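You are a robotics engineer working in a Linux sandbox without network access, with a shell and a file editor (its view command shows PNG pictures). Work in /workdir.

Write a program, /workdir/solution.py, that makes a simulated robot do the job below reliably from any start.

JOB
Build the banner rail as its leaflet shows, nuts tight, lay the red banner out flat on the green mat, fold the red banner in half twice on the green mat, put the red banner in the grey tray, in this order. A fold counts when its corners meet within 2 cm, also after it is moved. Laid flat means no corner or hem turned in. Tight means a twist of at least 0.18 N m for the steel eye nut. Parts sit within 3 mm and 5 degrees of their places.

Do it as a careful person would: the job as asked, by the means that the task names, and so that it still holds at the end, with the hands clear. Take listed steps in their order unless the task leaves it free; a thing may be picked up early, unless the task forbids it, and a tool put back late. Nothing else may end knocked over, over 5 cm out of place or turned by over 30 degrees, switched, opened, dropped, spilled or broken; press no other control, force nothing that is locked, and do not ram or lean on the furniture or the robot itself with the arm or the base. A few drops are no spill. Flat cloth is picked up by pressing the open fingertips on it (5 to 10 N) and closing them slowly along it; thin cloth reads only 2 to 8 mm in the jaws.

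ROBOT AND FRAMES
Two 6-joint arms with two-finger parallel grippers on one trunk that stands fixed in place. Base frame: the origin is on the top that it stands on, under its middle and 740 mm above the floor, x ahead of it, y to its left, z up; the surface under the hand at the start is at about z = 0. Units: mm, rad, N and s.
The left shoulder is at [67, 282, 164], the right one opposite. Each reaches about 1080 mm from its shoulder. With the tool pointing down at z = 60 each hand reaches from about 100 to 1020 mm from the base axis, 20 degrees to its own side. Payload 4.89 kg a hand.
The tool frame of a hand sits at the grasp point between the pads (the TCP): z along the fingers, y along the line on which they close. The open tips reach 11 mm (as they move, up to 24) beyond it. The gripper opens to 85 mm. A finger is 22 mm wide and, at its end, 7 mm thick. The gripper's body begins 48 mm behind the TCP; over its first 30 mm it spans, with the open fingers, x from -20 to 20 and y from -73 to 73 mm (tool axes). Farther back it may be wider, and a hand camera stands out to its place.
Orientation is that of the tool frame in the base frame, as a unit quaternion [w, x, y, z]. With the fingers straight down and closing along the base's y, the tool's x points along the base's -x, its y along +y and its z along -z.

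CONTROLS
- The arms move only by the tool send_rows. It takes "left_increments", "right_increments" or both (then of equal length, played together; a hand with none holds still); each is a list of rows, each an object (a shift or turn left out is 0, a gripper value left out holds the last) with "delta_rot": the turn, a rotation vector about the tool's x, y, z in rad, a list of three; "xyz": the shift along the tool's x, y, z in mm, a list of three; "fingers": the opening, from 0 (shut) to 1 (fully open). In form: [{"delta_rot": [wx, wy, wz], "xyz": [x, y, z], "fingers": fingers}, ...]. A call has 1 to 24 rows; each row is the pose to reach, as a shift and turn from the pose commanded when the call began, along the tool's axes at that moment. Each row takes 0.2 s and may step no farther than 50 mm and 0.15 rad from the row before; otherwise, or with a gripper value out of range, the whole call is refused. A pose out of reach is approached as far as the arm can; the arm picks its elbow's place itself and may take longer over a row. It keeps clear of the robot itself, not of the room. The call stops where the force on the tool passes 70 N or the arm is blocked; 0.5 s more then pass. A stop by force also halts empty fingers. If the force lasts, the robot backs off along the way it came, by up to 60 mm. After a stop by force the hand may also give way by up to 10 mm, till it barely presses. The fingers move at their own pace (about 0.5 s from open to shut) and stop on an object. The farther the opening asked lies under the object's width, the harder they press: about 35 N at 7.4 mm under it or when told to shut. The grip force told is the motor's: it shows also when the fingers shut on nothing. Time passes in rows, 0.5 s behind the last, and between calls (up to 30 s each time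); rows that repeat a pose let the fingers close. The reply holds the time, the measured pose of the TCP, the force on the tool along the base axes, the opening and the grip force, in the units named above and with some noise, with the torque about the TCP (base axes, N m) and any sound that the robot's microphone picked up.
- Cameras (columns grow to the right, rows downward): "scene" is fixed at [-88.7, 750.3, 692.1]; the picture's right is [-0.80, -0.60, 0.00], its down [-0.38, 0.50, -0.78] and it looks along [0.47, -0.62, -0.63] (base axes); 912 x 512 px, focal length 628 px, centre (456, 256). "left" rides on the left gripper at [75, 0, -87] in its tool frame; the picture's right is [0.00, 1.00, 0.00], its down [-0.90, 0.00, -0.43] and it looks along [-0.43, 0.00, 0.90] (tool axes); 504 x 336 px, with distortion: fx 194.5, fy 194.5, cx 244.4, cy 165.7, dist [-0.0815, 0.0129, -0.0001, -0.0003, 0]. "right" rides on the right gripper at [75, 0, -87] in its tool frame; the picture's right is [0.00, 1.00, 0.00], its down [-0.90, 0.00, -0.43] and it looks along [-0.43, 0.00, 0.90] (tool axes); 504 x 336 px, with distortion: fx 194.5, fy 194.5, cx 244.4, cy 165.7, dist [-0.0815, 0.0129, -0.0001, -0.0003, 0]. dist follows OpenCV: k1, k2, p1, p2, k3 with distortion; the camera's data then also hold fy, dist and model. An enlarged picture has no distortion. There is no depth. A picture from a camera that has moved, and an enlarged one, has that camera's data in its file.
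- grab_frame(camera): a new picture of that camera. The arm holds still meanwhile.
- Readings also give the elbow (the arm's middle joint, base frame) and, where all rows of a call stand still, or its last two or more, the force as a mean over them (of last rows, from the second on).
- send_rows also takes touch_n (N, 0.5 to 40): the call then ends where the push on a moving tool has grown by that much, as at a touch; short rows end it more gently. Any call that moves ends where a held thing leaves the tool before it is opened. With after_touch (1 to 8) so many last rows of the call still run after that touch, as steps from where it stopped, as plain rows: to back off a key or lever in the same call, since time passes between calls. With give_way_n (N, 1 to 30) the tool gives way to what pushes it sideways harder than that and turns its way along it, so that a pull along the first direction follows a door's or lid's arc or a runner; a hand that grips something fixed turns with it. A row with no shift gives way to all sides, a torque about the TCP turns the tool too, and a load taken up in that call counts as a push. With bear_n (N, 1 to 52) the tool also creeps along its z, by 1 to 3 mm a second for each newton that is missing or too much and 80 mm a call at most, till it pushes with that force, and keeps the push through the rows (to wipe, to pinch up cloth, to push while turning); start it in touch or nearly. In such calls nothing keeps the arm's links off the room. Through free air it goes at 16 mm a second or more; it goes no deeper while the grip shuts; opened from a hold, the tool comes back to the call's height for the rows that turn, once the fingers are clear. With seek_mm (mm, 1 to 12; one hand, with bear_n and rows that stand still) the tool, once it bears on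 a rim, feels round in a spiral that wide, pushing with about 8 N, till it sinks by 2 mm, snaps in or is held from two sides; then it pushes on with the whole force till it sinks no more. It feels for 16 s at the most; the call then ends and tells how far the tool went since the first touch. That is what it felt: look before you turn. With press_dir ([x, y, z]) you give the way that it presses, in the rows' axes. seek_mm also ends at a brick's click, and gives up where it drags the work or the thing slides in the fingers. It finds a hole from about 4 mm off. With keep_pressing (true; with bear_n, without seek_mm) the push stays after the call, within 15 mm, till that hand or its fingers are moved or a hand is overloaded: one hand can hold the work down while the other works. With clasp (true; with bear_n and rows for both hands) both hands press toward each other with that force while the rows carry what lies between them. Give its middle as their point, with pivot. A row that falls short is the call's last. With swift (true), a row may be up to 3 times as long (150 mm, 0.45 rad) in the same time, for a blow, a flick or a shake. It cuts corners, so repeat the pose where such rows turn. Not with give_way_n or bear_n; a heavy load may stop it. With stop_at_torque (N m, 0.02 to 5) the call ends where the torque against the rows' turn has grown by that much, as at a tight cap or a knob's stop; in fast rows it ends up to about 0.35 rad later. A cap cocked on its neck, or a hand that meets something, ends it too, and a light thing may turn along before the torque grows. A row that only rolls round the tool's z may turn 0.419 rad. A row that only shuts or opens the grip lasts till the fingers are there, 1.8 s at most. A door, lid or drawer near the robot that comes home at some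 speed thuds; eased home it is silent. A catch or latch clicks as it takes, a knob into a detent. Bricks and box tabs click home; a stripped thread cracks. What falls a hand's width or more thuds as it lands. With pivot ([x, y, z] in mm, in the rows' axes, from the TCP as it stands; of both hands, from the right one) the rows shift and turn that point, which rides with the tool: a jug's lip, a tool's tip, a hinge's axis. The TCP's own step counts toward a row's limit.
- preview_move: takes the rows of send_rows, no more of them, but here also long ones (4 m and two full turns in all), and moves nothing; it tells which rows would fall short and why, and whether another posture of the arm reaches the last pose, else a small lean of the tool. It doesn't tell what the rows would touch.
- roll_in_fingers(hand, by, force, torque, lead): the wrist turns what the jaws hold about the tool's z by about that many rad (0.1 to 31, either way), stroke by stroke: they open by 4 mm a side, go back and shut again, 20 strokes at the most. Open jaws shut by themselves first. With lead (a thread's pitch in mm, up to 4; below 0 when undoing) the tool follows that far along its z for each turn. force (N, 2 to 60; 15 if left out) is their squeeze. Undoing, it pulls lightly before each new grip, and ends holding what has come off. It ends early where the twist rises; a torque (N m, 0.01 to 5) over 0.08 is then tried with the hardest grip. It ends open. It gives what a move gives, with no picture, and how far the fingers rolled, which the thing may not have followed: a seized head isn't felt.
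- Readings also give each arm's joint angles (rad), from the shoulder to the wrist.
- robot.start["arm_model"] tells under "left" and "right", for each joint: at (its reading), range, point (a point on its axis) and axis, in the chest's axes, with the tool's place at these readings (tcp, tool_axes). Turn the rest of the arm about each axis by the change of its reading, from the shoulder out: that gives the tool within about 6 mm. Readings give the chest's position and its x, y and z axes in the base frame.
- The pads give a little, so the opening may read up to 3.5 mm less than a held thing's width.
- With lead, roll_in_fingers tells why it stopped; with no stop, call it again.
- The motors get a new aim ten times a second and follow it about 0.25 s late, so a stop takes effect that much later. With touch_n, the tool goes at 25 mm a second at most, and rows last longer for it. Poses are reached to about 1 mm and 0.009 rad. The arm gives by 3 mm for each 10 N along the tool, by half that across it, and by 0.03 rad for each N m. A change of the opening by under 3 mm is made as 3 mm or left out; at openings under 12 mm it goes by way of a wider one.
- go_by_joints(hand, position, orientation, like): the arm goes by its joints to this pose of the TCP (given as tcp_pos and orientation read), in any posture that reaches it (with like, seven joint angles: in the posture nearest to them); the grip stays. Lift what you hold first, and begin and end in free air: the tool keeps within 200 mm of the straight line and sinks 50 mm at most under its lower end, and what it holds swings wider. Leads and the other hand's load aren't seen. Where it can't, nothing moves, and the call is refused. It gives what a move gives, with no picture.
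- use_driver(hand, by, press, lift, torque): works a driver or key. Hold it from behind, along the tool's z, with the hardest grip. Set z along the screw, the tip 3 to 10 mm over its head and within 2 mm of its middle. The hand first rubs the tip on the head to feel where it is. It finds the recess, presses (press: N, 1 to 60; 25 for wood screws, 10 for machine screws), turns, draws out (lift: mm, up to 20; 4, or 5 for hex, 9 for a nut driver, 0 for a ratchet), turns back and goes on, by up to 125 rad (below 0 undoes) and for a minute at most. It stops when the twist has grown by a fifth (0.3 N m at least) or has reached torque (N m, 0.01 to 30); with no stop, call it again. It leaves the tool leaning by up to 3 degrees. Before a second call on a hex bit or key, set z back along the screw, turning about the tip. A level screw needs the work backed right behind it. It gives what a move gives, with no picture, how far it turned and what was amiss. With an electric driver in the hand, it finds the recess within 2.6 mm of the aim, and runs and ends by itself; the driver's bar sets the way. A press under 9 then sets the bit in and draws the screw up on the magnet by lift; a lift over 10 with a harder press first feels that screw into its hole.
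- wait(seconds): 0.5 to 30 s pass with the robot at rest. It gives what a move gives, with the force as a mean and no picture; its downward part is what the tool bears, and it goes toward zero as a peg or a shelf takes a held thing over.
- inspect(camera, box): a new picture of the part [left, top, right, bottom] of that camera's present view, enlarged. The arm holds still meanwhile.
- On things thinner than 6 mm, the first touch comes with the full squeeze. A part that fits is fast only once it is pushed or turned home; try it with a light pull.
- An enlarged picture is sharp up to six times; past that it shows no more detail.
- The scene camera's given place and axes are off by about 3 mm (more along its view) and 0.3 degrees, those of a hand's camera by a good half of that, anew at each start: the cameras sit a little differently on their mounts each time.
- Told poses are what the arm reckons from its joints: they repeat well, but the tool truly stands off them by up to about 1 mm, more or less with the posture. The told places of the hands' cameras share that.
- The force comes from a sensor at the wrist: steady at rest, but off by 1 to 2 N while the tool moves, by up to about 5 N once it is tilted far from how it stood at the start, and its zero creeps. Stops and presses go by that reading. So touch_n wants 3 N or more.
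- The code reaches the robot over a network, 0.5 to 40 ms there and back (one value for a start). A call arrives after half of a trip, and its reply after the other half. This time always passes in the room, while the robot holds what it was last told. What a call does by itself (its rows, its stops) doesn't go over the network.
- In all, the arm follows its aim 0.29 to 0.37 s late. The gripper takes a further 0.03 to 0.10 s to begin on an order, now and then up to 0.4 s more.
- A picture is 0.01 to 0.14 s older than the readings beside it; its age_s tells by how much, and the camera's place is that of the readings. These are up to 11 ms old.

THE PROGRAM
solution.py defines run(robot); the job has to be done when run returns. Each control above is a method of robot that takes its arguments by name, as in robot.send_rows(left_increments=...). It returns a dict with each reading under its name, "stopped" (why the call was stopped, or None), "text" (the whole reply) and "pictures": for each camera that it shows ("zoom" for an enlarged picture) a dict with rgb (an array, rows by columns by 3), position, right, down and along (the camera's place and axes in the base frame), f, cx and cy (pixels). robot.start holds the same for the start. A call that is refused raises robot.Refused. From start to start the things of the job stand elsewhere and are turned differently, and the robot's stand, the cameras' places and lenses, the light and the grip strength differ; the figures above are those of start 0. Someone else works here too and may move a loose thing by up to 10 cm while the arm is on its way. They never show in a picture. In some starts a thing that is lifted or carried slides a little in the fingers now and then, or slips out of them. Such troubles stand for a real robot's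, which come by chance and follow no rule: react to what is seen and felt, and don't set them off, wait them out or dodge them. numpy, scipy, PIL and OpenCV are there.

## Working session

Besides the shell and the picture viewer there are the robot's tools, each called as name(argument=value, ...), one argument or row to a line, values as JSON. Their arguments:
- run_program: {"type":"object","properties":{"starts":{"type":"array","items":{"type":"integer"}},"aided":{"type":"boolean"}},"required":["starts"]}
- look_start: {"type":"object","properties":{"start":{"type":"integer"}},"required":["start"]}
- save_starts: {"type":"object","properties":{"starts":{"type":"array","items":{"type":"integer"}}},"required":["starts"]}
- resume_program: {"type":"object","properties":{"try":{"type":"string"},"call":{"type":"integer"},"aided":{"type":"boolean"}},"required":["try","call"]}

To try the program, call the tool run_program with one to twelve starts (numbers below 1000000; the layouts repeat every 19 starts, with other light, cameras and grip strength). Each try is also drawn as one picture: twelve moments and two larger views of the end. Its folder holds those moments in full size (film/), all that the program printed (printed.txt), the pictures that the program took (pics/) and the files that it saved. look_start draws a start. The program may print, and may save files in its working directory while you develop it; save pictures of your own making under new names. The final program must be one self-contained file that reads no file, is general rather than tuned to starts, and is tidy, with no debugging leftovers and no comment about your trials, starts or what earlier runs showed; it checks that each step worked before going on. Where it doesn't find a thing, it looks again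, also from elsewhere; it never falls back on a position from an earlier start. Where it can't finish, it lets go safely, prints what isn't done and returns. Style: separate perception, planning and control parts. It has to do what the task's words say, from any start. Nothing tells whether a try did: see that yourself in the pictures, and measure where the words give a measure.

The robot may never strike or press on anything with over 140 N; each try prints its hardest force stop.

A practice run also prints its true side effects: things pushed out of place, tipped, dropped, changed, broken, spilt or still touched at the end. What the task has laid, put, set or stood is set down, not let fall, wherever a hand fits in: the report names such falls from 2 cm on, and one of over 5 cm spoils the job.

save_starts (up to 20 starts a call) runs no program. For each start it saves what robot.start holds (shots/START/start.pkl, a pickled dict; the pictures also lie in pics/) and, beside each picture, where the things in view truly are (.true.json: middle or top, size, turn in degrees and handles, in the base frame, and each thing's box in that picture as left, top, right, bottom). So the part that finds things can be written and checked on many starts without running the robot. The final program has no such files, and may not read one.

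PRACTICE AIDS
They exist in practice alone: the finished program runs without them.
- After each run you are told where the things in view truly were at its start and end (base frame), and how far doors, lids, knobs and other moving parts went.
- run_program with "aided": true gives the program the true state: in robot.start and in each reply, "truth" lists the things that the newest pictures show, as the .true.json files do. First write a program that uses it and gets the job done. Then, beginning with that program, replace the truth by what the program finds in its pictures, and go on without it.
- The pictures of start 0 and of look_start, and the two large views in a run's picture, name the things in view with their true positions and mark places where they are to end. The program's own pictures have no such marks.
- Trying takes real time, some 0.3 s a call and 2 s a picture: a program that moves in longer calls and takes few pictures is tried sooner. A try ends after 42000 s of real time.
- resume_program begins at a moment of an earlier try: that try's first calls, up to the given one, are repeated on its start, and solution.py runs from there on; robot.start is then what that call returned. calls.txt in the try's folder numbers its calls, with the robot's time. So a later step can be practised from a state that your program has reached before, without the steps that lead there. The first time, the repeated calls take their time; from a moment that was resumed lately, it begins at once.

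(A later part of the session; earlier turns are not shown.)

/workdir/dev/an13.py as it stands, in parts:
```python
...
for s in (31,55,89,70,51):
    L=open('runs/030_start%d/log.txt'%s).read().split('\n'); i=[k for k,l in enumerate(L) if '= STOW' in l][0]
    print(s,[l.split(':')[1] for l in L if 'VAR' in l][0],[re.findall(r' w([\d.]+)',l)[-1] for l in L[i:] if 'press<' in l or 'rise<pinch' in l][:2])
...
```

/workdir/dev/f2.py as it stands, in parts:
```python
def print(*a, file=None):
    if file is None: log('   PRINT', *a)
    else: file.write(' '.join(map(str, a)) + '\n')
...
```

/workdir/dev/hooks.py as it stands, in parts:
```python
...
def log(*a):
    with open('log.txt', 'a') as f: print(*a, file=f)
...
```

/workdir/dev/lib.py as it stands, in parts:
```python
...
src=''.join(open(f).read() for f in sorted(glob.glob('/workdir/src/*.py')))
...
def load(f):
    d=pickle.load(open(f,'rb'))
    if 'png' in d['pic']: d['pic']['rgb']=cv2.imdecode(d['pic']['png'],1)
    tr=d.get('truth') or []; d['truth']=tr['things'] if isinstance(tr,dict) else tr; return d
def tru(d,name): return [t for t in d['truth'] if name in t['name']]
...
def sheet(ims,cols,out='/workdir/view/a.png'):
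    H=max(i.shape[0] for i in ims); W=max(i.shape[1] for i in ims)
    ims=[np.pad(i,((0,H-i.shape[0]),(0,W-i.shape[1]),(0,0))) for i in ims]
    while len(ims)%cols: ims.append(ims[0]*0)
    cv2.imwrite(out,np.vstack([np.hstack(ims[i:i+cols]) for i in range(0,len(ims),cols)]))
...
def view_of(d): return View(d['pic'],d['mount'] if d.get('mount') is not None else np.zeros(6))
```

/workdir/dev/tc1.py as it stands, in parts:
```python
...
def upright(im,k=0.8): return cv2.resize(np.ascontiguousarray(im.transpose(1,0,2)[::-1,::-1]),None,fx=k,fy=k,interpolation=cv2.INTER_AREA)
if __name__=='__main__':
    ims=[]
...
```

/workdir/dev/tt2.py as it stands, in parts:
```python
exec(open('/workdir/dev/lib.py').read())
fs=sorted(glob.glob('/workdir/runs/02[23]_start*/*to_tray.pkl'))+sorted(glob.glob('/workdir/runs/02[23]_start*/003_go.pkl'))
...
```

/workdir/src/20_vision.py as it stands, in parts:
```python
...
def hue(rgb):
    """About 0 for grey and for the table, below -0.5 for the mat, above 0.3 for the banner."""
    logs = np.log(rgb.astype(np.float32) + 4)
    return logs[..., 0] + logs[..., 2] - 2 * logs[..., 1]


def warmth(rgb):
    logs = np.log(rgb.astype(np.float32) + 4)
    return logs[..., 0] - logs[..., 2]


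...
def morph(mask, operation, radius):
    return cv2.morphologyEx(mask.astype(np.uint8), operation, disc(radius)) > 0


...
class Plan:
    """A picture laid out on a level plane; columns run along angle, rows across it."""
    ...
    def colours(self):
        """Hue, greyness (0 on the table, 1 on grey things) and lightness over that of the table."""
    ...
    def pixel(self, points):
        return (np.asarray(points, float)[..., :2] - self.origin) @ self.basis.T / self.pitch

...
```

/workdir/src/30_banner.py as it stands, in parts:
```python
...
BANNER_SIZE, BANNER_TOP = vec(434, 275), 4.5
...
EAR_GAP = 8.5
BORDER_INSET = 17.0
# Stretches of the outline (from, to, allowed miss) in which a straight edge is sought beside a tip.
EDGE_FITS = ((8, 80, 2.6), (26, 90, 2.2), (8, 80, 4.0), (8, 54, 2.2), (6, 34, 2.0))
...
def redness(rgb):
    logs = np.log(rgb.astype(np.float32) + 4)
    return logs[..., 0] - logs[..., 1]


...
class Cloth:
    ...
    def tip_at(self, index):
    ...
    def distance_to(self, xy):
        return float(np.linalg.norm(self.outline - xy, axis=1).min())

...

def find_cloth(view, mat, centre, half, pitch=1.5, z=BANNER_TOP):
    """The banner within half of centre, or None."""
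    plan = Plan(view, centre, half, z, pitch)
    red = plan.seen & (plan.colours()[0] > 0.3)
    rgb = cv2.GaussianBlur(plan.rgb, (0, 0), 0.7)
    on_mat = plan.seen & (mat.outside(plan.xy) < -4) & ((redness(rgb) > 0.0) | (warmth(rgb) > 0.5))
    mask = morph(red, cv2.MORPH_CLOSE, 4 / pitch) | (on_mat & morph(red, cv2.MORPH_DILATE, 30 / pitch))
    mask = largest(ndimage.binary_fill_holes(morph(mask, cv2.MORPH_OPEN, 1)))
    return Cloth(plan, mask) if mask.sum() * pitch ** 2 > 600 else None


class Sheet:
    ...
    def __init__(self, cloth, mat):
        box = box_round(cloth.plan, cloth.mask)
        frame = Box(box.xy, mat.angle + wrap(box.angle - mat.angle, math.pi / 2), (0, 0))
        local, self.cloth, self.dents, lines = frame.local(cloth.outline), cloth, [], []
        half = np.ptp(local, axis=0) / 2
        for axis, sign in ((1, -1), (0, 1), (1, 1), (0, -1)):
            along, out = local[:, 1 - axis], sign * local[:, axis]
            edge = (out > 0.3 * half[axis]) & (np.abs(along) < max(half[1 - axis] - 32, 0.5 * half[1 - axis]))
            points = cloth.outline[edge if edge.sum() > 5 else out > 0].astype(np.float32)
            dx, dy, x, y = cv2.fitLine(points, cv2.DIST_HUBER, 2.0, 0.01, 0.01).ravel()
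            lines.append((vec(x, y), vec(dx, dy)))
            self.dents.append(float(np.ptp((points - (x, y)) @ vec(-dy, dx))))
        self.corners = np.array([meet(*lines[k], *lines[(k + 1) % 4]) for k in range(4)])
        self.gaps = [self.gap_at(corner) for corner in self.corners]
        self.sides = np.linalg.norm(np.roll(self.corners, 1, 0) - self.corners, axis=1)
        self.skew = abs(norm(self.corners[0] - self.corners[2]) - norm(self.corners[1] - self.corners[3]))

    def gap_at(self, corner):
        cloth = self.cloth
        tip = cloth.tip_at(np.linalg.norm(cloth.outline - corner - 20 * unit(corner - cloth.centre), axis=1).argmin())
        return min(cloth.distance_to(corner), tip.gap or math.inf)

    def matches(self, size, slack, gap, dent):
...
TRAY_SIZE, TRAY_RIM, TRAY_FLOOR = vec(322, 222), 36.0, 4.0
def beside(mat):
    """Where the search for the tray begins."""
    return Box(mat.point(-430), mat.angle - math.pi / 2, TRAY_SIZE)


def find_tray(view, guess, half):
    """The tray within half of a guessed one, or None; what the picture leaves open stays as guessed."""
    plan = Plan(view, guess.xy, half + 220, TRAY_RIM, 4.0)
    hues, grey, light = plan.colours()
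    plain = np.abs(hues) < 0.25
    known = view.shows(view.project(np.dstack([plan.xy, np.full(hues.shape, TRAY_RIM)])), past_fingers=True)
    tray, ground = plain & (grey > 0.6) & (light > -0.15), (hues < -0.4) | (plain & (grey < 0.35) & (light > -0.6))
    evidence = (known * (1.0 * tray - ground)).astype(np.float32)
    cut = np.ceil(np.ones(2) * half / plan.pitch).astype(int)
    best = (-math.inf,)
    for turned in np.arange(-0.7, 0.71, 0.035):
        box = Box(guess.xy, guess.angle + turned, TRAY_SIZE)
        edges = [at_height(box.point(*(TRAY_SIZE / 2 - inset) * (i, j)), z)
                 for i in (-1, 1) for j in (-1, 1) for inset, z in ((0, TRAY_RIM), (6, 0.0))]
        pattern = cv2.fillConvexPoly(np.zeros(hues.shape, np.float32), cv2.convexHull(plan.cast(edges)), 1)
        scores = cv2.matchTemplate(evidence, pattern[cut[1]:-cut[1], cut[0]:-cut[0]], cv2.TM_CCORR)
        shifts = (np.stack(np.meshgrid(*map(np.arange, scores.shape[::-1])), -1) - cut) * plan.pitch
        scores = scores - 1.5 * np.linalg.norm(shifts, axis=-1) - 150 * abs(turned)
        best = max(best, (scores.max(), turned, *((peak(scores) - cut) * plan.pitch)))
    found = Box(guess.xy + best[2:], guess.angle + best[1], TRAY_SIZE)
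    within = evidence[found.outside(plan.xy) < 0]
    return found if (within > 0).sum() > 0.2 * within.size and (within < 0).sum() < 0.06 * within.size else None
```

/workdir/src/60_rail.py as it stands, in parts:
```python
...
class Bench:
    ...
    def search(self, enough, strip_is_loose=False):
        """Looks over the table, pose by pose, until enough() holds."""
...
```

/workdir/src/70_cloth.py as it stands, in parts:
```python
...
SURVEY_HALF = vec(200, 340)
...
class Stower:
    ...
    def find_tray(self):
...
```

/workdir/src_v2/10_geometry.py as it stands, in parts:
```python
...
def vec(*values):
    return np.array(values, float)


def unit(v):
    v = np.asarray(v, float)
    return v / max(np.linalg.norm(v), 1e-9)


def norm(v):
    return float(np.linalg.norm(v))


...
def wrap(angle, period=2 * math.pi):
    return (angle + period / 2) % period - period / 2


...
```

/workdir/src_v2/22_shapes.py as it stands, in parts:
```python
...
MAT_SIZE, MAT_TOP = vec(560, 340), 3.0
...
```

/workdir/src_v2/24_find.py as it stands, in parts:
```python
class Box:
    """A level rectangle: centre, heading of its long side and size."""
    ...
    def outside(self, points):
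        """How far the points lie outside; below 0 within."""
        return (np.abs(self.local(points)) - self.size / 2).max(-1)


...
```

View /workdir/view/a.png

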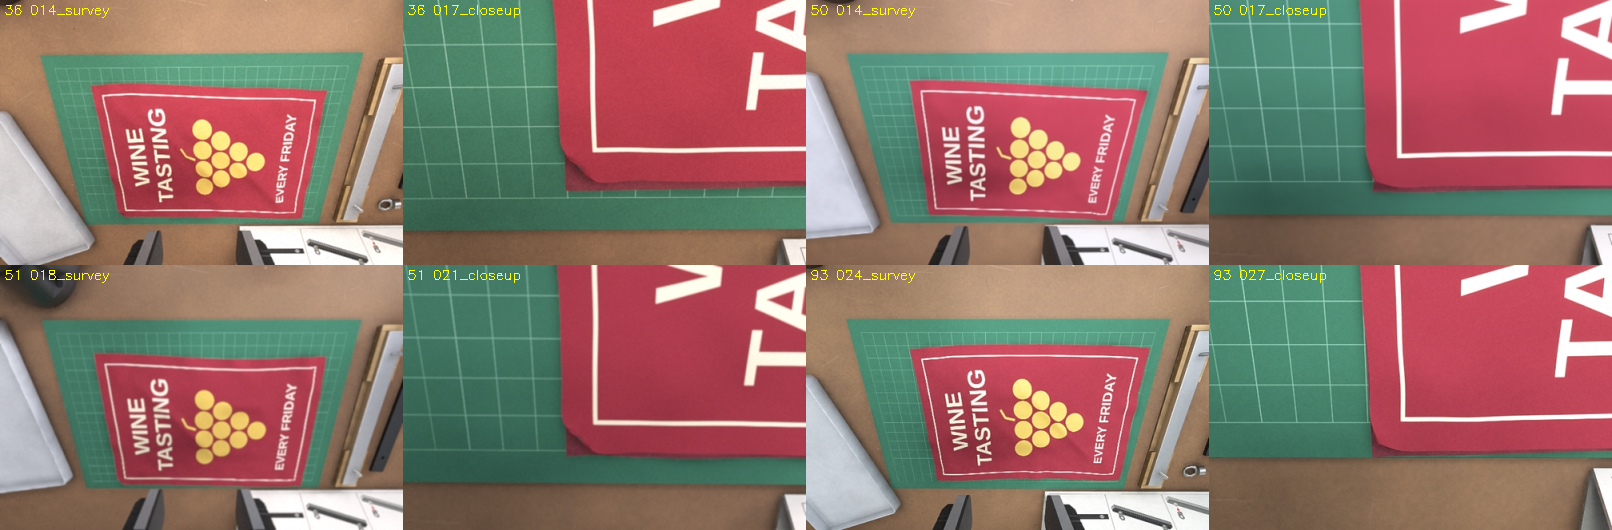

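```bash
cd /workdir && cat dev/lib.py | head -60; sed -n 1,140p src/20_vision.py
```

```text
import glob,pickle,sys,os,time,json
src=''.join(open(f).read() for f in sorted(glob.glob('/workdir/src/*.py')))
exec(compile(src,'src','exec'),globals())
def load(f):
    d=pickle.load(open(f,'rb'))
    if 'png' in d['pic']: d['pic']['rgb']=cv2.imdecode(d['pic']['png'],1)
    tr=d.get('truth') or []; d['truth']=tr['things'] if isinstance(tr,dict) else tr; return d
def tru(d,name): return [t for t in d['truth'] if name in t['name']]
def draw(view,edges,im=None,col=(0,255,0)):
    im=cv2.resize(view.rgb[:,:,::-1],None,fx=2,fy=2,interpolation=cv2.INTER_CUBIC) if im is None else im
    for p in view.project(edges[:,:3]): cv2.circle(im,tuple(int(round(v*2+0.5)) for v in p),1,col,-1)
    return im
def crop(view,im,P,half,size=260):
    c=view.project(P)*2; w=half*view.scale(P)*2
    return cv2.warpAffine(im,np.array([[size/2/w,0,size/2-c[0]*size/2/w],[0,size/2/w,size/2-c[1]*size/2/w]]),(size,size))
def label(im,t):
    for k,l in enumerate(t.split('\n')): cv2.putText(im,l,(3,13+14*k),0,0.42,(0,255,255),1)
    return im
def sheet(ims,cols,out='/workdir/view/a.png'):
    H=max(i.shape[0] for i in ims); W=max(i.shape[1] for i in ims)
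    ims=[np.pad(i,((0,H-i.shape[0]),(0,W-i.shape[1]),(0,0))) for i in ims]
    while len(ims)%cols: ims.append(ims[0]*0)
    cv2.imwrite(out,np.vstack([np.hstack(ims[i:i+cols]) for i in range(0,len(ims),cols)]))
np.set_printoptions(precision=2,suppress=True,linewidth=160)
def alltruth(R):
    T={}
    for f in sorted(glob.glob(R+'/*.pkl')):
        for t in load(f)['truth']: T[(t['name'],tuple(t.get('centre',t.get('top'))))]=t
    return {'truth':list(T.values())}
def rail_of(d): return np.array([t for t in d['truth'] if t['name']=='banner rail'][0]['centre'])
def view_of(d): return View(d['pic'],d['mount'] if d.get('mount') is not None else np.zeros(6))

# ======================================================================================
# Perception: cameras, top views and outline fitting
# ======================================================================================

FINGER_LINE = 0.13
TABLE_WARMTH, WARMTH_SPAN = 0.43, 0.48


def hue(rgb):
    """About 0 for grey and for the table, below -0.5 for the mat, above 0.3 for the banner."""
    logs = np.log(rgb.astype(np.float32) + 4)
    return logs[..., 0] + logs[..., 2] - 2 * logs[..., 1]


def warmth(rgb):
    logs = np.log(rgb.astype(np.float32) + 4)
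    return logs[..., 0] - logs[..., 2]


def lightness(rgb):
    return np.log(rgb.astype(np.float32).mean(-1) + 4)


def disc(radius):
    size = 2 * max(1, int(round(radius))) + 1
    return cv2.getStructuringElement(cv2.MORPH_ELLIPSE, (size, size))


def morph(mask, operation, radius):
    return cv2.morphologyEx(mask.astype(np.uint8), operation, disc(radius)) > 0


def largest(mask):
    labels, count = ndimage.label(mask)
    return labels == 1 + np.bincount(labels.ravel(), minlength=2)[1:].argmax() if count else mask


def hull(mask):
    filled = np.zeros(mask.shape, np.uint8)
    if mask.any():
        cv2.fillConvexPoly(filled, cv2.convexHull(np.argwhere(mask)[:, ::-1].astype(np.int32)), 1)
    return filled > 0


class View:
    """A picture with its camera; mount corrects the told camera pose (shift, turn; camera axes)."""

    def __init__(self, picture, mount=np.zeros(6)):
        self.picture = picture
        self.rgb = np.asarray(picture["rgb"])[:, :, :3]
        told = np.array([picture["right"], picture["down"], picture["along"]], float).T
        self.eye = np.array(picture["position"], float) + told @ mount[:3]
        self.axes = told @ turn(mount[3:])
        self.focal = vec(picture["f"], picture.get("fy", picture["f"]))
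        self.centre = vec(picture["cx"], picture["cy"]) - 0.5
        self.radial = np.array(picture.get("dist", [0, 0]), float)[:2]
        self.tensors = {}

    def project(self, points):
        local = (np.asarray(points, float) - self.eye) @ self.axes
        xy = local[..., :2] / np.maximum(local[..., 2:], 1.0)
        r2 = np.minimum((xy ** 2).sum(-1, keepdims=True), 9.0)
        return xy * (1 + self.radial[0] * r2 + self.radial[1] * r2 ** 2) * self.focal + self.centre

    def scale(self, point):
        """Pixels to a millimetre at this point."""
        return self.focal[0] / max(1.0, (np.asarray(point, float) - self.eye) @ self.axes[:, 2])

    def shows(self, pixels, past_fingers=False):
        """Which pixels lie in the picture, and as a rule above the hand's own fingers."""
        height, width = self.rgb.shape[:2]
        bottom = height - 1 if past_fingers else min(height - 1, self.centre[1] + FINGER_LINE * self.focal[1])
        return (pixels[..., 0] >= 1) & (pixels[..., 0] <= width - 2) & (pixels[..., 1] >= 1) & (pixels[..., 1] <= bottom - 1)

    def edge_strength(self, pixels, normals, blur):
        """How clearly (0 to 1) the picture has an edge across the normals at these pixels."""
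        blur = round(blur, 1)
        if blur not in self.tensors:
            image = np.log(self.rgb.astype(np.float32) + 25.0)
            gx, gy = (ndimage.gaussian_filter(image, (blur, blur, 0), order=order) * (2.5 * blur)
                      for order in ((0, 1, 0), (1, 0, 0)))
            self.tensors[blur] = [(a * b).mean(2) for a, b in ((gx, gx), (gx, gy), (gy, gy))]
        where = [pixels[..., 1], pixels[..., 0]]
        xx, xy, yy = (ndimage.map_coordinates(t, where, order=1) for t in self.tensors[blur])
        nx, ny = normals[..., 0], normals[..., 1]
        over = np.maximum(xx * nx * nx + 2 * xy * nx * ny + yy * ny * ny, 0)
        strength = np.maximum(np.sqrt(over) - np.sqrt(np.maximum(xx + yy - over, 0)), 0)
        return strength / (strength + 0.15)


class Plan:
    """A picture laid out on a level plane; columns run along angle, rows across it."""

    def __init__(self, view, centre, half, z, pitch, angle=0.0):
        self.view, self.z, self.pitch = view, z, pitch
        self.basis = np.array([direction(angle), across(direction(angle))])
        count = np.round(np.ones(2) * half / pitch).astype(int)
        self.origin = np.asarray(centre[:2], float) - (count * pitch) @ self.basis
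        self.xy = self.point(np.stack(np.meshgrid(*(np.arange(2 * n + 1) for n in count)), -1))
        pixels = view.project(np.dstack([self.xy, np.full(self.xy.shape[:2], z)])).astype(np.float32)
        shrink = pitch * view.scale(at_height(centre, z))
        source = cv2.GaussianBlur(view.rgb, (0, 0), 0.4 * shrink) if shrink > 1.5 else view.rgb
        self.rgb = cv2.remap(source, pixels[..., 0], pixels[..., 1], cv2.INTER_LINEAR,
                             borderMode=cv2.BORDER_REPLICATE)
        self.seen = view.shows(pixels)

    def colours(self):
        """Hue, greyness (0 on the table, 1 on grey things) and lightness over that of the table."""
        rgb = cv2.GaussianBlur(self.rgb, (0, 0), 0.7)
        hues, warm, light = hue(rgb), warmth(rgb), lightness(rgb)
        table = self.seen & (np.abs(hues) < 0.2) & (np.abs(warm - TABLE_WARMTH) < 0.2)
        if table.sum() < 200:
            return hues, (TABLE_WARMTH - warm) / WARMTH_SPAN, light - np.median(light)
        return (hues - np.median(hues[table]), (np.median(warm[table]) - warm) / WARMTH_SPAN,
                light - np.median(light[table]))

    def point(self, pixels):
        return self.origin + (np.asarray(pixels, float) * self.pitch) @ self.basis

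    def pixel(self, points):
        return (np.asarray(points, float)[..., :2] - self.origin) @ self.basis.T / self.pitch

    def cast(self, points):
        """The pixels at which points above or below the plane appear."""
        rays = np.asarray(points, float) - self.view.eye
        ground = self.view.eye + rays * (self.z - self.view.eye[2]) / rays[..., 2:]
        return np.round(self.pixel(ground)).astype(np.int32)


def arc(centre, u, v, angles):
    """Points and tangents of a circle spanned by the radii u and v."""
    c, s = np.cos(angles)[:, None], np.sin(angles)[:, None]
    return np.hstack([centre + c * u + s * v, (c * v - s * u) / norm(u)])


def line(a, b, gap=1.0):
    shares = np.linspace(0.05, 0.95, max(2, int(norm(b - a) / gap)))[:, None]
    return np.hstack([a + shares * (b - a), np.tile(unit(b - a), (len(shares), 1))])
```

```bash
cd /workdir && cat > dev/an14.py <<'E'
exec(open('/workdir/dev/lib.py').read())
import re
def mat_of(R):
    m=re.search(r'mat \[box \(([-\d.]+),([-\d.]+)\) ([-\d.]+)',open(R+'/log.txt').read()); return Box(vec(float(m[1]),float(m[2])),math.radians(float(m[3])),MAT_SIZE)
if __name__=='__main__':
  ims=[]
  for s in (31,55,74,88):
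    R='runs/030_start%d'%s; L=open(R+'/log.txt').read(); n=re.search(r'pic (\d+_survey)',L[L.index('= FLAT'):])[1]
    d=load(R+'/'+n+'.pkl'); v=view_of(d); mat=mat_of(R); c=find_cloth(v,mat,mat.xy,SURVEY_HALF)
    im=c.plan.rgb[:,:,::-1].copy()
    for p in c.plan.pixel(c.outline).round().astype(int): im[p[1],p[0]]=(255,0,0)
    ims.append(cv2.resize(im[120:420],None,fx=1.5,fy=1.5))
    rgb=cv2.GaussianBlur(c.plan.rgb,(0,0),.7); y=c.plan.seen&(warmth(rgb)>0.7)&(hue(rgb)<0)
    g=c.plan.seen&(mat.outside(c.plan.xy)<-10)&(c.depths<-10)&(hue(rgb)<-.4)
    print(s,'yellow',np.median(rgb[y],0),np.percentile(warmth(rgb)[y],[5,50]),np.median(redness(rgb)[y]),'green',np.median(rgb[g],0),np.percentile(warmth(rgb)[g],[50,99]),np.percentile(redness(rgb)[g],[50,99]))
  sheet(ims,4)
E
python dev/an14.py
```

```text
31 yellow [203.  147.5  93.5] [0.7  0.74] 0.3032832 green [ 77. 147. 125.] [-0.48 -0.41] [-0.63 -0.55]
55 yellow [91.5 71.  42. ] [0.7  0.72] 0.2411623 green [ 84. 157. 131.] [-0.43 -0.34] [-0.6  -0.49]
74 yellow [86. 65. 39.] [0.7  0.73] 0.2699194 green [ 81. 149. 126.] [-0.42 -0.35] [-0.58 -0.49]
88 yellow [254. 229. 116.] [0.7  0.75] 0.10578966 green [ 83. 145. 113.] [-0.29 -0.25] [-0.53 -0.47]
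```

View /workdir/view/a.png

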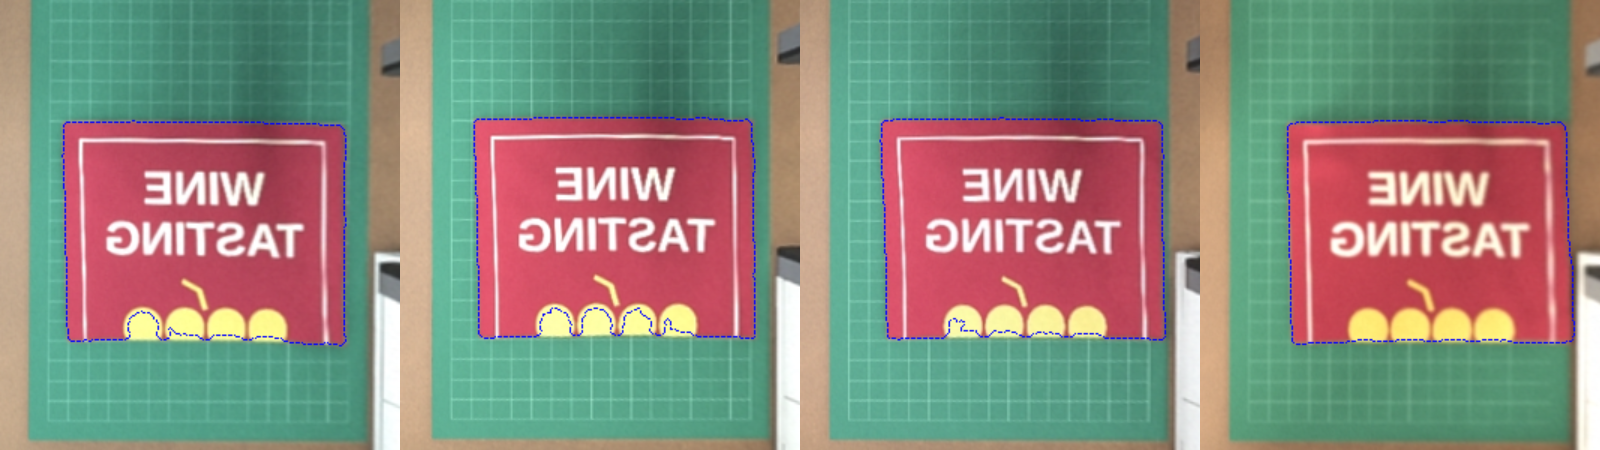

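```bash
cd /workdir && ls runs/035_start88/*.pkl | tail -6 && cat > /tmp/t.py <<'E'
exec(open('/workdir/dev/lib.py').read())
mat=Box(vec(372,-150),math.pi/2,MAT_SIZE); ims=[]
src2=src.replace('    return found if (within','    print(found.xy,found.angle,(within>0).mean(),(within<0).mean())\n    return found if (within'); exec(src2,globals())
for f in sorted(glob.glob('runs/035_start88/*find_tray.pkl')):
    d=load(f); v=view_of(d); print(f,find_tray(v,beside(mat),vec(240,200)) is not None); ims.append(v.rgb[:,:,::-1])
sheet(ims,2)
E
python /tmp/t.py; sed -n 1,400p dev/mock.py | head -120
```

```text
runs/035_start88/010_survey.pkl
runs/035_start88/011_go.pkl
runs/035_start88/012_find_tray.pkl
runs/035_start88/013_find_tray.pkl
runs/035_start88/014_stow.pkl
runs/035_start88/015_survey.pkl
[ 403.   -579.46] 0.07000000000000073 0.0 0.0369044956385596
runs/035_start88/012_find_tray.pkl False
[ 400.2  -578.84] 0.10500000000000076 0.9393193013882669 0.004702194357366771
runs/035_start88/013_find_tray.pkl True
"""Kinematic stand-in: catches typos, reach and hand-distance problems. usage: mock.py MX MY"""
import sys,os,pickle,numpy as np,cv2,math
from scipy.spatial.transform import Rotation as Ro
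os.makedirs('/tmp/mock',exist_ok=True); os.chdir('/tmp/mock'); os.system('rm -f /tmp/mock/*')
G={}; exec(compile(open('/workdir/solution.py').read(),'sol','exec'),G)
M=np.array([float(sys.argv[1]),float(sys.argv[2])])
def rect(x0,x1,y0,y1): return [(x1,y1),(x0,y1),(x0,y0),(x1,y0)]
def eared(x0,x1,y0,y1,k,e):
    r=rect(x0,x1,y0,y1); c,p,n=map(np.array,(r[k],r[k-1],r[(k+1)%4])); u=lambda v:v/np.linalg.norm(v)
    return r[:k]+[tuple(c+u(p-c)*e),tuple(c+u(n-c)*e)]+r[k+1:]
EAR=int(os.environ.get('EAR',0))
STATES=[[(130,0),(130,70),(-40,130),(-60,60),(-150,0),(-30,-30),(-10,40)],[(0,215),(-60,155),(-30,-230),(30,-230),(60,155)],
 [(125,255),(-104,111),(-35,0),(-104,-110),(125,-253)],eared(-120,155,-175,259,EAR,25),rect(-110,140,-175,259),rect(-130,145,-175,259),rect(-135,140,-45,173),rect(-5,132,-119,100),
 [tuple(np.array(p)+(424,-590)-M) for p in rect(-109,110,-60,77)]]
class Rob:
    Refused=ValueError
    def __init__(s):
        s.start=pickle.load(open('/workdir/shots/0/start.pkl','rb')); s.t=0; s.k=int(sys.argv[3]) if len(sys.argv)>3 else 0; s.lift=False
        s.P={h:np.array(s.start[h+'_tcp_pos']) for h in('left','right')}; s.R={h:np.diag([-1.,1,-1]) for h in s.P}; s.W={h:85. for h in s.P}; s.n=0
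    def reply(s,**k):
        r={'time_s':round(s.t,1),'stopped':None,'text':'every row','truth':[{'name':'grey tray','top':[424.0,-590.0,4.0],'yaw':-95.0}]}
        if os.environ.get('TRU'):
            q=np.array(STATES[s.k][:4],float)+M
            if s.k==6: q=q[[3,2,2,3]]
            if s.k==7: q=q[[3,3,3,3]]-np.array([[0,0],[3,0],[8,0],[20,0]])
            if s.k==8: q=q[[0,0,0,0]]-np.array([[0,0],[0,3],[0,8],[0,20]])
            r['truth'].append({'name':'red banner','own_corners':np.c_[q,np.full(4,4.)].tolist(),'lies_open':0.5,'top_z':5})
        for h in s.P:
            x,y,z,w=Ro.from_matrix(s.R[h]).as_quat()
            r.update({h+'_tcp_pos':list(s.P[h]),h+'_orientation':[w,x,y,z],h+'_ft_force':[0,0,0],h+'_ft_torque':[0,0,0],h+'_width':s.W[h],h+'_joint angles':[0]*7})
        r.update(k); return r
    def send_rows(s,left_increments=None,right_increments=None,**o):
        s.n+=1; rows={h:r for h,r in(('left',left_increments),('right',right_increments)) if r}; P0=dict(s.P); R0=dict(s.R); warn={}
        for i in range(len(next(iter(rows.values())))):
            for h in rows:
                r=rows[h][i]; p=P0[h]+R0[h]@np.array(r['xyz']); R=R0[h]@Ro.from_rotvec(r['delta_rot']).as_matrix(); m=3 if o.get('swift') else 1
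                a=Ro.from_matrix(s.R[h].T@R).as_rotvec()
                if np.linalg.norm(p-s.P[h])>50*m+.01 or (np.linalg.norm(a)>.15*m+1e-6 and np.abs(a[:2]).max()>1e-4): raise ValueError('step too long')
                s.P[h],s.R[h]=p,R
                if 'fingers' in r:
                    w=max(r['fingers']*85,3.4 if 'bear_n' in o or s.W[h]==3.4 else 0)
                    if s.W[h]==3.4 and w>3.4 and (h=='right' or s.k==1): s.k=min(s.k+1,len(STATES)-1)
                    if s.k==0 and s.W['right']==3.4 and p[2]>400: s.k=1
                    s.W[h]=w
                g=G['reach_margin'](h,p,R)
                if g<0: warn[h+' reach']=min(warn.get(h+' reach',0),round(g))
                g=G['wrist_roll'](h,p,R)
                if abs(g)>3: warn[h+' roll']=round(g,2)
            pts={h:s.P[h]+np.vstack([G['HAND_CORNERS'],[[0,0,24],[0,0,-180],[0,0,-242]]])@s.R[h].T for h in s.P}
            d=np.linalg.norm(pts['left'][:,None]-pts['right'][None],axis=2).min()
            if d<110: warn['near']=min(warn.get('near',(999,)),(round(d),i,[int(v) for v in np.r_[s.P['left'],s.P['right']]]))
            s.t+=.2
        if 'bear_n' in o:
            for h in rows: s.P[h]=s.P[h]+s.R[h][:,2]*(3+24*-s.R[h][2,2]-s.P[h][2])/s.R[h][2,2]
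        if o.get('bear_n')==8: s.slides=getattr(s,'slides',0)+len(rows); s.k+=s.slides%2==0
        if warn: G['log']('   WARN',warn)
        s.t+=.5; return s.reply()
    def preview_move(s,**k): return {'text':'every row'}
    def wait(s,seconds): s.t+=seconds; return s.reply()
    def pic(s,cam,box=None):
        if cam=='scene': cam='right'
        R=s.R[cam]; ax=R@np.array([[0,1,0],[-.903,0,-.43],[-.43,0,.903]]).T; eye=s.P[cam]+R@np.array([75,0,-87.]); f,cx,cy=194.5,244.4,165.7
        if box:
            z=min(504/(box[2]-box[0]),336/(box[3]-box[1])); f*=z; cx=(cx-(box[0]+box[2])/2)*z+252; cy=(cy-(box[1]+box[3])/2)*z+168
        tex=np.full((1600,1200,3),(150,118,96),np.uint8); T=lambda q:np.round(np.array(q)+(200,900)).astype(np.int32)
        cv2.fillPoly(tex,[T(M+rect(-170,170,-280,280))],(50,125,95))
        c,sn=math.cos(-.09),math.sin(-.09); rot=np.array([[c,sn],[-sn,c]])
        cv2.fillPoly(tex,[T(np.array(rect(-161,161,-111,111))@rot+(424,-590))],(170,172,178))
        cv2.fillPoly(tex,[T(M+STATES[s.k])],(150,90,110))
        u,v=np.meshgrid(np.arange(504)+.5,np.arange(336)+.5); d=np.stack([(u-cx)/f,(v-cy)/f,u*0+1],-1)@ax.T
        q=(eye+d*((4-eye[2])/np.minimum(d[...,2:],-1e-3))).astype(np.float32)
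        rgb=cv2.remap(tex,q[...,0]+200,q[...,1]+900,1,borderMode=cv2.BORDER_REPLICATE)
        q=((eye+d*((36-eye[2])/np.minimum(d[...,2:],-1e-3)))[...,:2]-(424,-590))@rot.T
        rgb[(np.abs(q)<(161,111)).all(-1)&(np.abs(rgb.astype(int)-(150,90,110)).sum(-1)>20)]=(170,172,178)
        return dict(rgb=rgb,position=eye,right=ax[:,0],down=ax[:,1],along=ax[:,2],f=f,cx=cx,cy=cy)
    def grab_frame(s,camera): return s.reply(pictures={camera:s.pic(camera)})
    def inspect(s,camera,box): return s.reply(pictures={'zoom':s.pic(camera,box)})
G['LIMIT'][0]=900
G['run'](Rob())
```

View /workdir/view/a.png

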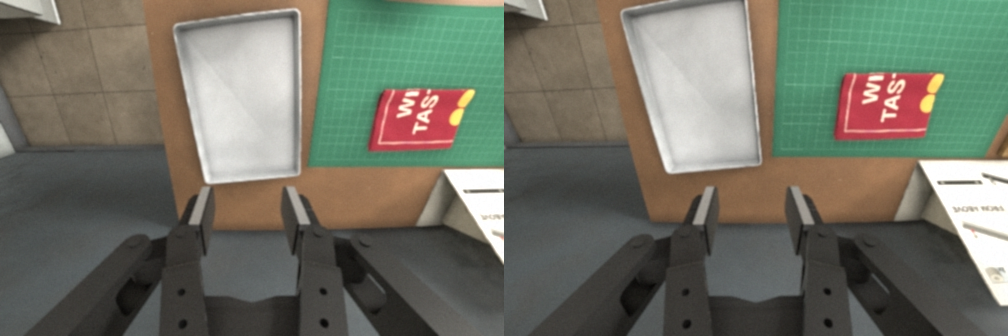

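```bash
cd /workdir && cp -r src /tmp/src_v3 && python - <<'E'
import re
def sub(f,a,b):
    s=open(f).read(); assert s.count(a)==1,(f,a,s.count(a)); open(f,'w').write(s.replace(a,b))
f='src/30_banner.py'
sub(f,'''def find_cloth(view, mat, centre, half, pitch=1.5, z=BANNER_TOP):
    """The banner within half of centre, or None."""
    plan = Plan(view, centre, half, z, pitch)
    red = plan.seen & (plan.colours()[0] > 0.3)
    rgb = cv2.GaussianBlur(plan.rgb, (0, 0), 0.7)
    on_mat = plan.seen & (mat.outside(plan.xy) < -4) & ((redness(rgb) > 0.0) | (warmth(rgb) > 0.5))
    mask = morph(red, cv2.MORPH_CLOSE, 4 / pitch) | (on_mat & morph(red, cv2.MORPH_DILATE, 30 / pitch))
''','''def find_cloth(view, ground, centre, half, pitch=1.5, z=BANNER_TOP):
    """The banner within half of centre, or None. On the ground (mat or tray) its pale print is told from what is bare."""
    plan = Plan(view, centre, half, z, pitch)
    red = plan.seen & (plan.colours()[0] > 0.3)
    warm, near = warmth(cv2.GaussianBlur(plan.rgb, (0, 0), 0.7)), morph(red, cv2.MORPH_DILATE, 30 / pitch)
    within = plan.seen & (ground.outside(plan.xy) < -4)
    bare = warm[within & ~morph(red, cv2.MORPH_DILATE, 8 / pitch)]
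    pale = within & near & (warm > (np.percentile(bare, 30) + PRINT_WARMTH) / 2) if bare.size else red
    mask = morph(red, cv2.MORPH_CLOSE, 4 / pitch) | pale
''')
sub(f,'BORDER_INSET = 17.0\n','BORDER_INSET, PRINT_WARMTH = 17.0, 0.6\n')
sub(f,'''        self.gaps = [self.gap_at(corner) for corner in self.corners]
''','''        self.tips = [self.tip_near(corner) for corner in self.corners]
        self.gaps = [min(cloth.distance_to(corner), tip.gap or math.inf) for corner, tip in zip(self.corners, self.tips)]
        self.front = bool(np.percentile(cloth.redness[cloth.mask], 65) > cloth.front_redness)
''')
sub(f,'''    def gap_at(self, corner):
        cloth = self.cloth
        tip = cloth.tip_at(np.linalg.norm(cloth.outline - corner - 20 * unit(corner - cloth.centre), axis=1).argmin())
        return min(cloth.distance_to(corner), tip.gap or math.inf)
''','''    def tip_near(self, corner):
        cloth = self.cloth
        return cloth.tip_at(np.linalg.norm(cloth.outline - corner - 20 * unit(corner - cloth.centre), axis=1).argmin())
''')
sub(f,"plain & (grey > 0.6) & (light > -0.15), (hues < -0.4) | (plain & (grey < 0.35) & (light > -0.6))","plain & (grey > 0.6) & (light > -0.15), (hues < -0.4) | (plain & (grey < 0.35) & (light > -0.6))")
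sub(f,"    plain = np.abs(hues) < 0.25\n","    plain, grey = np.abs(hues) < 0.25, grey + 0.5 * np.clip(light, 0, 0.7)\n")
E
cat > dev/an15.py <<'E'
exec(open('/workdir/dev/an14.py').read().split("if __name__")[0])
def tray_true(R):
    for f in sorted(glob.glob(R+'/*.pkl')):
        t=tru(load(f),'grey tray')
        if t: return t[0]
bad=0;n=0
for R in sorted(glob.glob('runs/028_*')+glob.glob('runs/030_*')+['runs/035_start88']):
    mat=mat_of(R) if '035' not in R else Box(vec(372,-150),math.pi/2,MAT_SIZE); out=[]
    for f in sorted(glob.glob(R+'/003_go.pkl')+glob.glob(R+'/*_find_tray.pkl')+glob.glob(R+'/*_stow.pkl')):
        d=load(f); v=view_of(d); t=tru(d,'grey tray')
        if not t: continue
        t=t[0]; p=np.array(t.get('top',t.get('centre')))[:2]; g=Box(p+(8,-8),math.radians(t['yaw']+90)+.04,TRAY_SIZE)
        b=find_tray(v,g,120) if 'stow' in f else find_tray(v,beside(mat),vec(260,200))
        out.append(f.split('_')[-1][:2]+(':None' if b is None else ':%.0f/%.0f'%(norm(b.xy-p),math.degrees(wrap(b.angle-math.radians(t['yaw']+90),math.pi)))))
    print(R[5:],*out)
E
python dev/an15.py
```

```text
028_start0 go:5/-1
028_start11 go:4/1
028_start12 go:2/-2
028_start13 go:3/0
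028_start14 go:6/-0
028_start16 go:5/1
028_start17 go:5/0
028_start3 go:4/-1
028_start4 go:6/-1
028_start5 go:7/-1
028_start6 go:3/-0
028_start8 go:7/1
030_start31 go:3/0 tr:4/0 st:5/2
030_start32 go:4/-2
030_start36 go:2/-2 tr:2/0 st:7/2
030_start50 go:2/0 tr:3/0 st:6/2
030_start51 go:3/-2 tr:2/-0 st:3/-2
030_start55 go:4/0 tr:1/0 st:6/2
030_start69 go:6/0 tr:3/0 st:14/2
030_start70 go:5/0 tr:4/0 st:3/0
030_start74 go:5/0 tr:3/0 st:6/0
030_start88 go:5/-2 tr:2/0 st:8/-2
030_start89 go:8/-2 tr:3/0 st:4/2
030_start93 go:3/0 tr:2/0 st:5/0
035_start88 tr:3/0 tr:2/0 st:61/12
```

```bash
cd /workdir && cat > /tmp/t.py <<'E'
exec(open('/workdir/dev/lib.py').read())
ims=[]
for f in ['runs/035_start88/014_stow.pkl']+glob.glob('runs/030_start69/*_stow.pkl'):
    d=load(f); v=view_of(d); t=tru(d,'grey tray')[0]; p=np.array(t.get('top',t.get('centre')))[:2]
    plan=Plan(v,p,340,36,4.0); h,g,l=plan.colours()
    ims+=[v.rgb[:,:,::-1],cv2.resize(np.hstack([plan.rgb[:,:,::-1],np.clip(np.dstack([g*128+64,l*128+128,plan.seen*100]),0,255).astype(np.uint8)]),None,fx=1.9,fy=1.9)]
    w=warmth(plan.rgb); hh=hue(plan.rgb); tb=plan.seen&(np.abs(hh)<.2)&(np.abs(w-.43)<.2); print(tb.sum(),np.median(w[tb]),np.histogram(w[plan.seen&(np.abs(hh)<.2)],np.arange(-.2,1,.1))[0])
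sheet(ims,2)
E
python /tmp/t.py
```

```text
218 0.5237293 [   0    0 1176   20   23   24   29  132   25   11    9]
144 0.45574653 [   0 1132   30   25   16   15   83   24   28    3   17]
```

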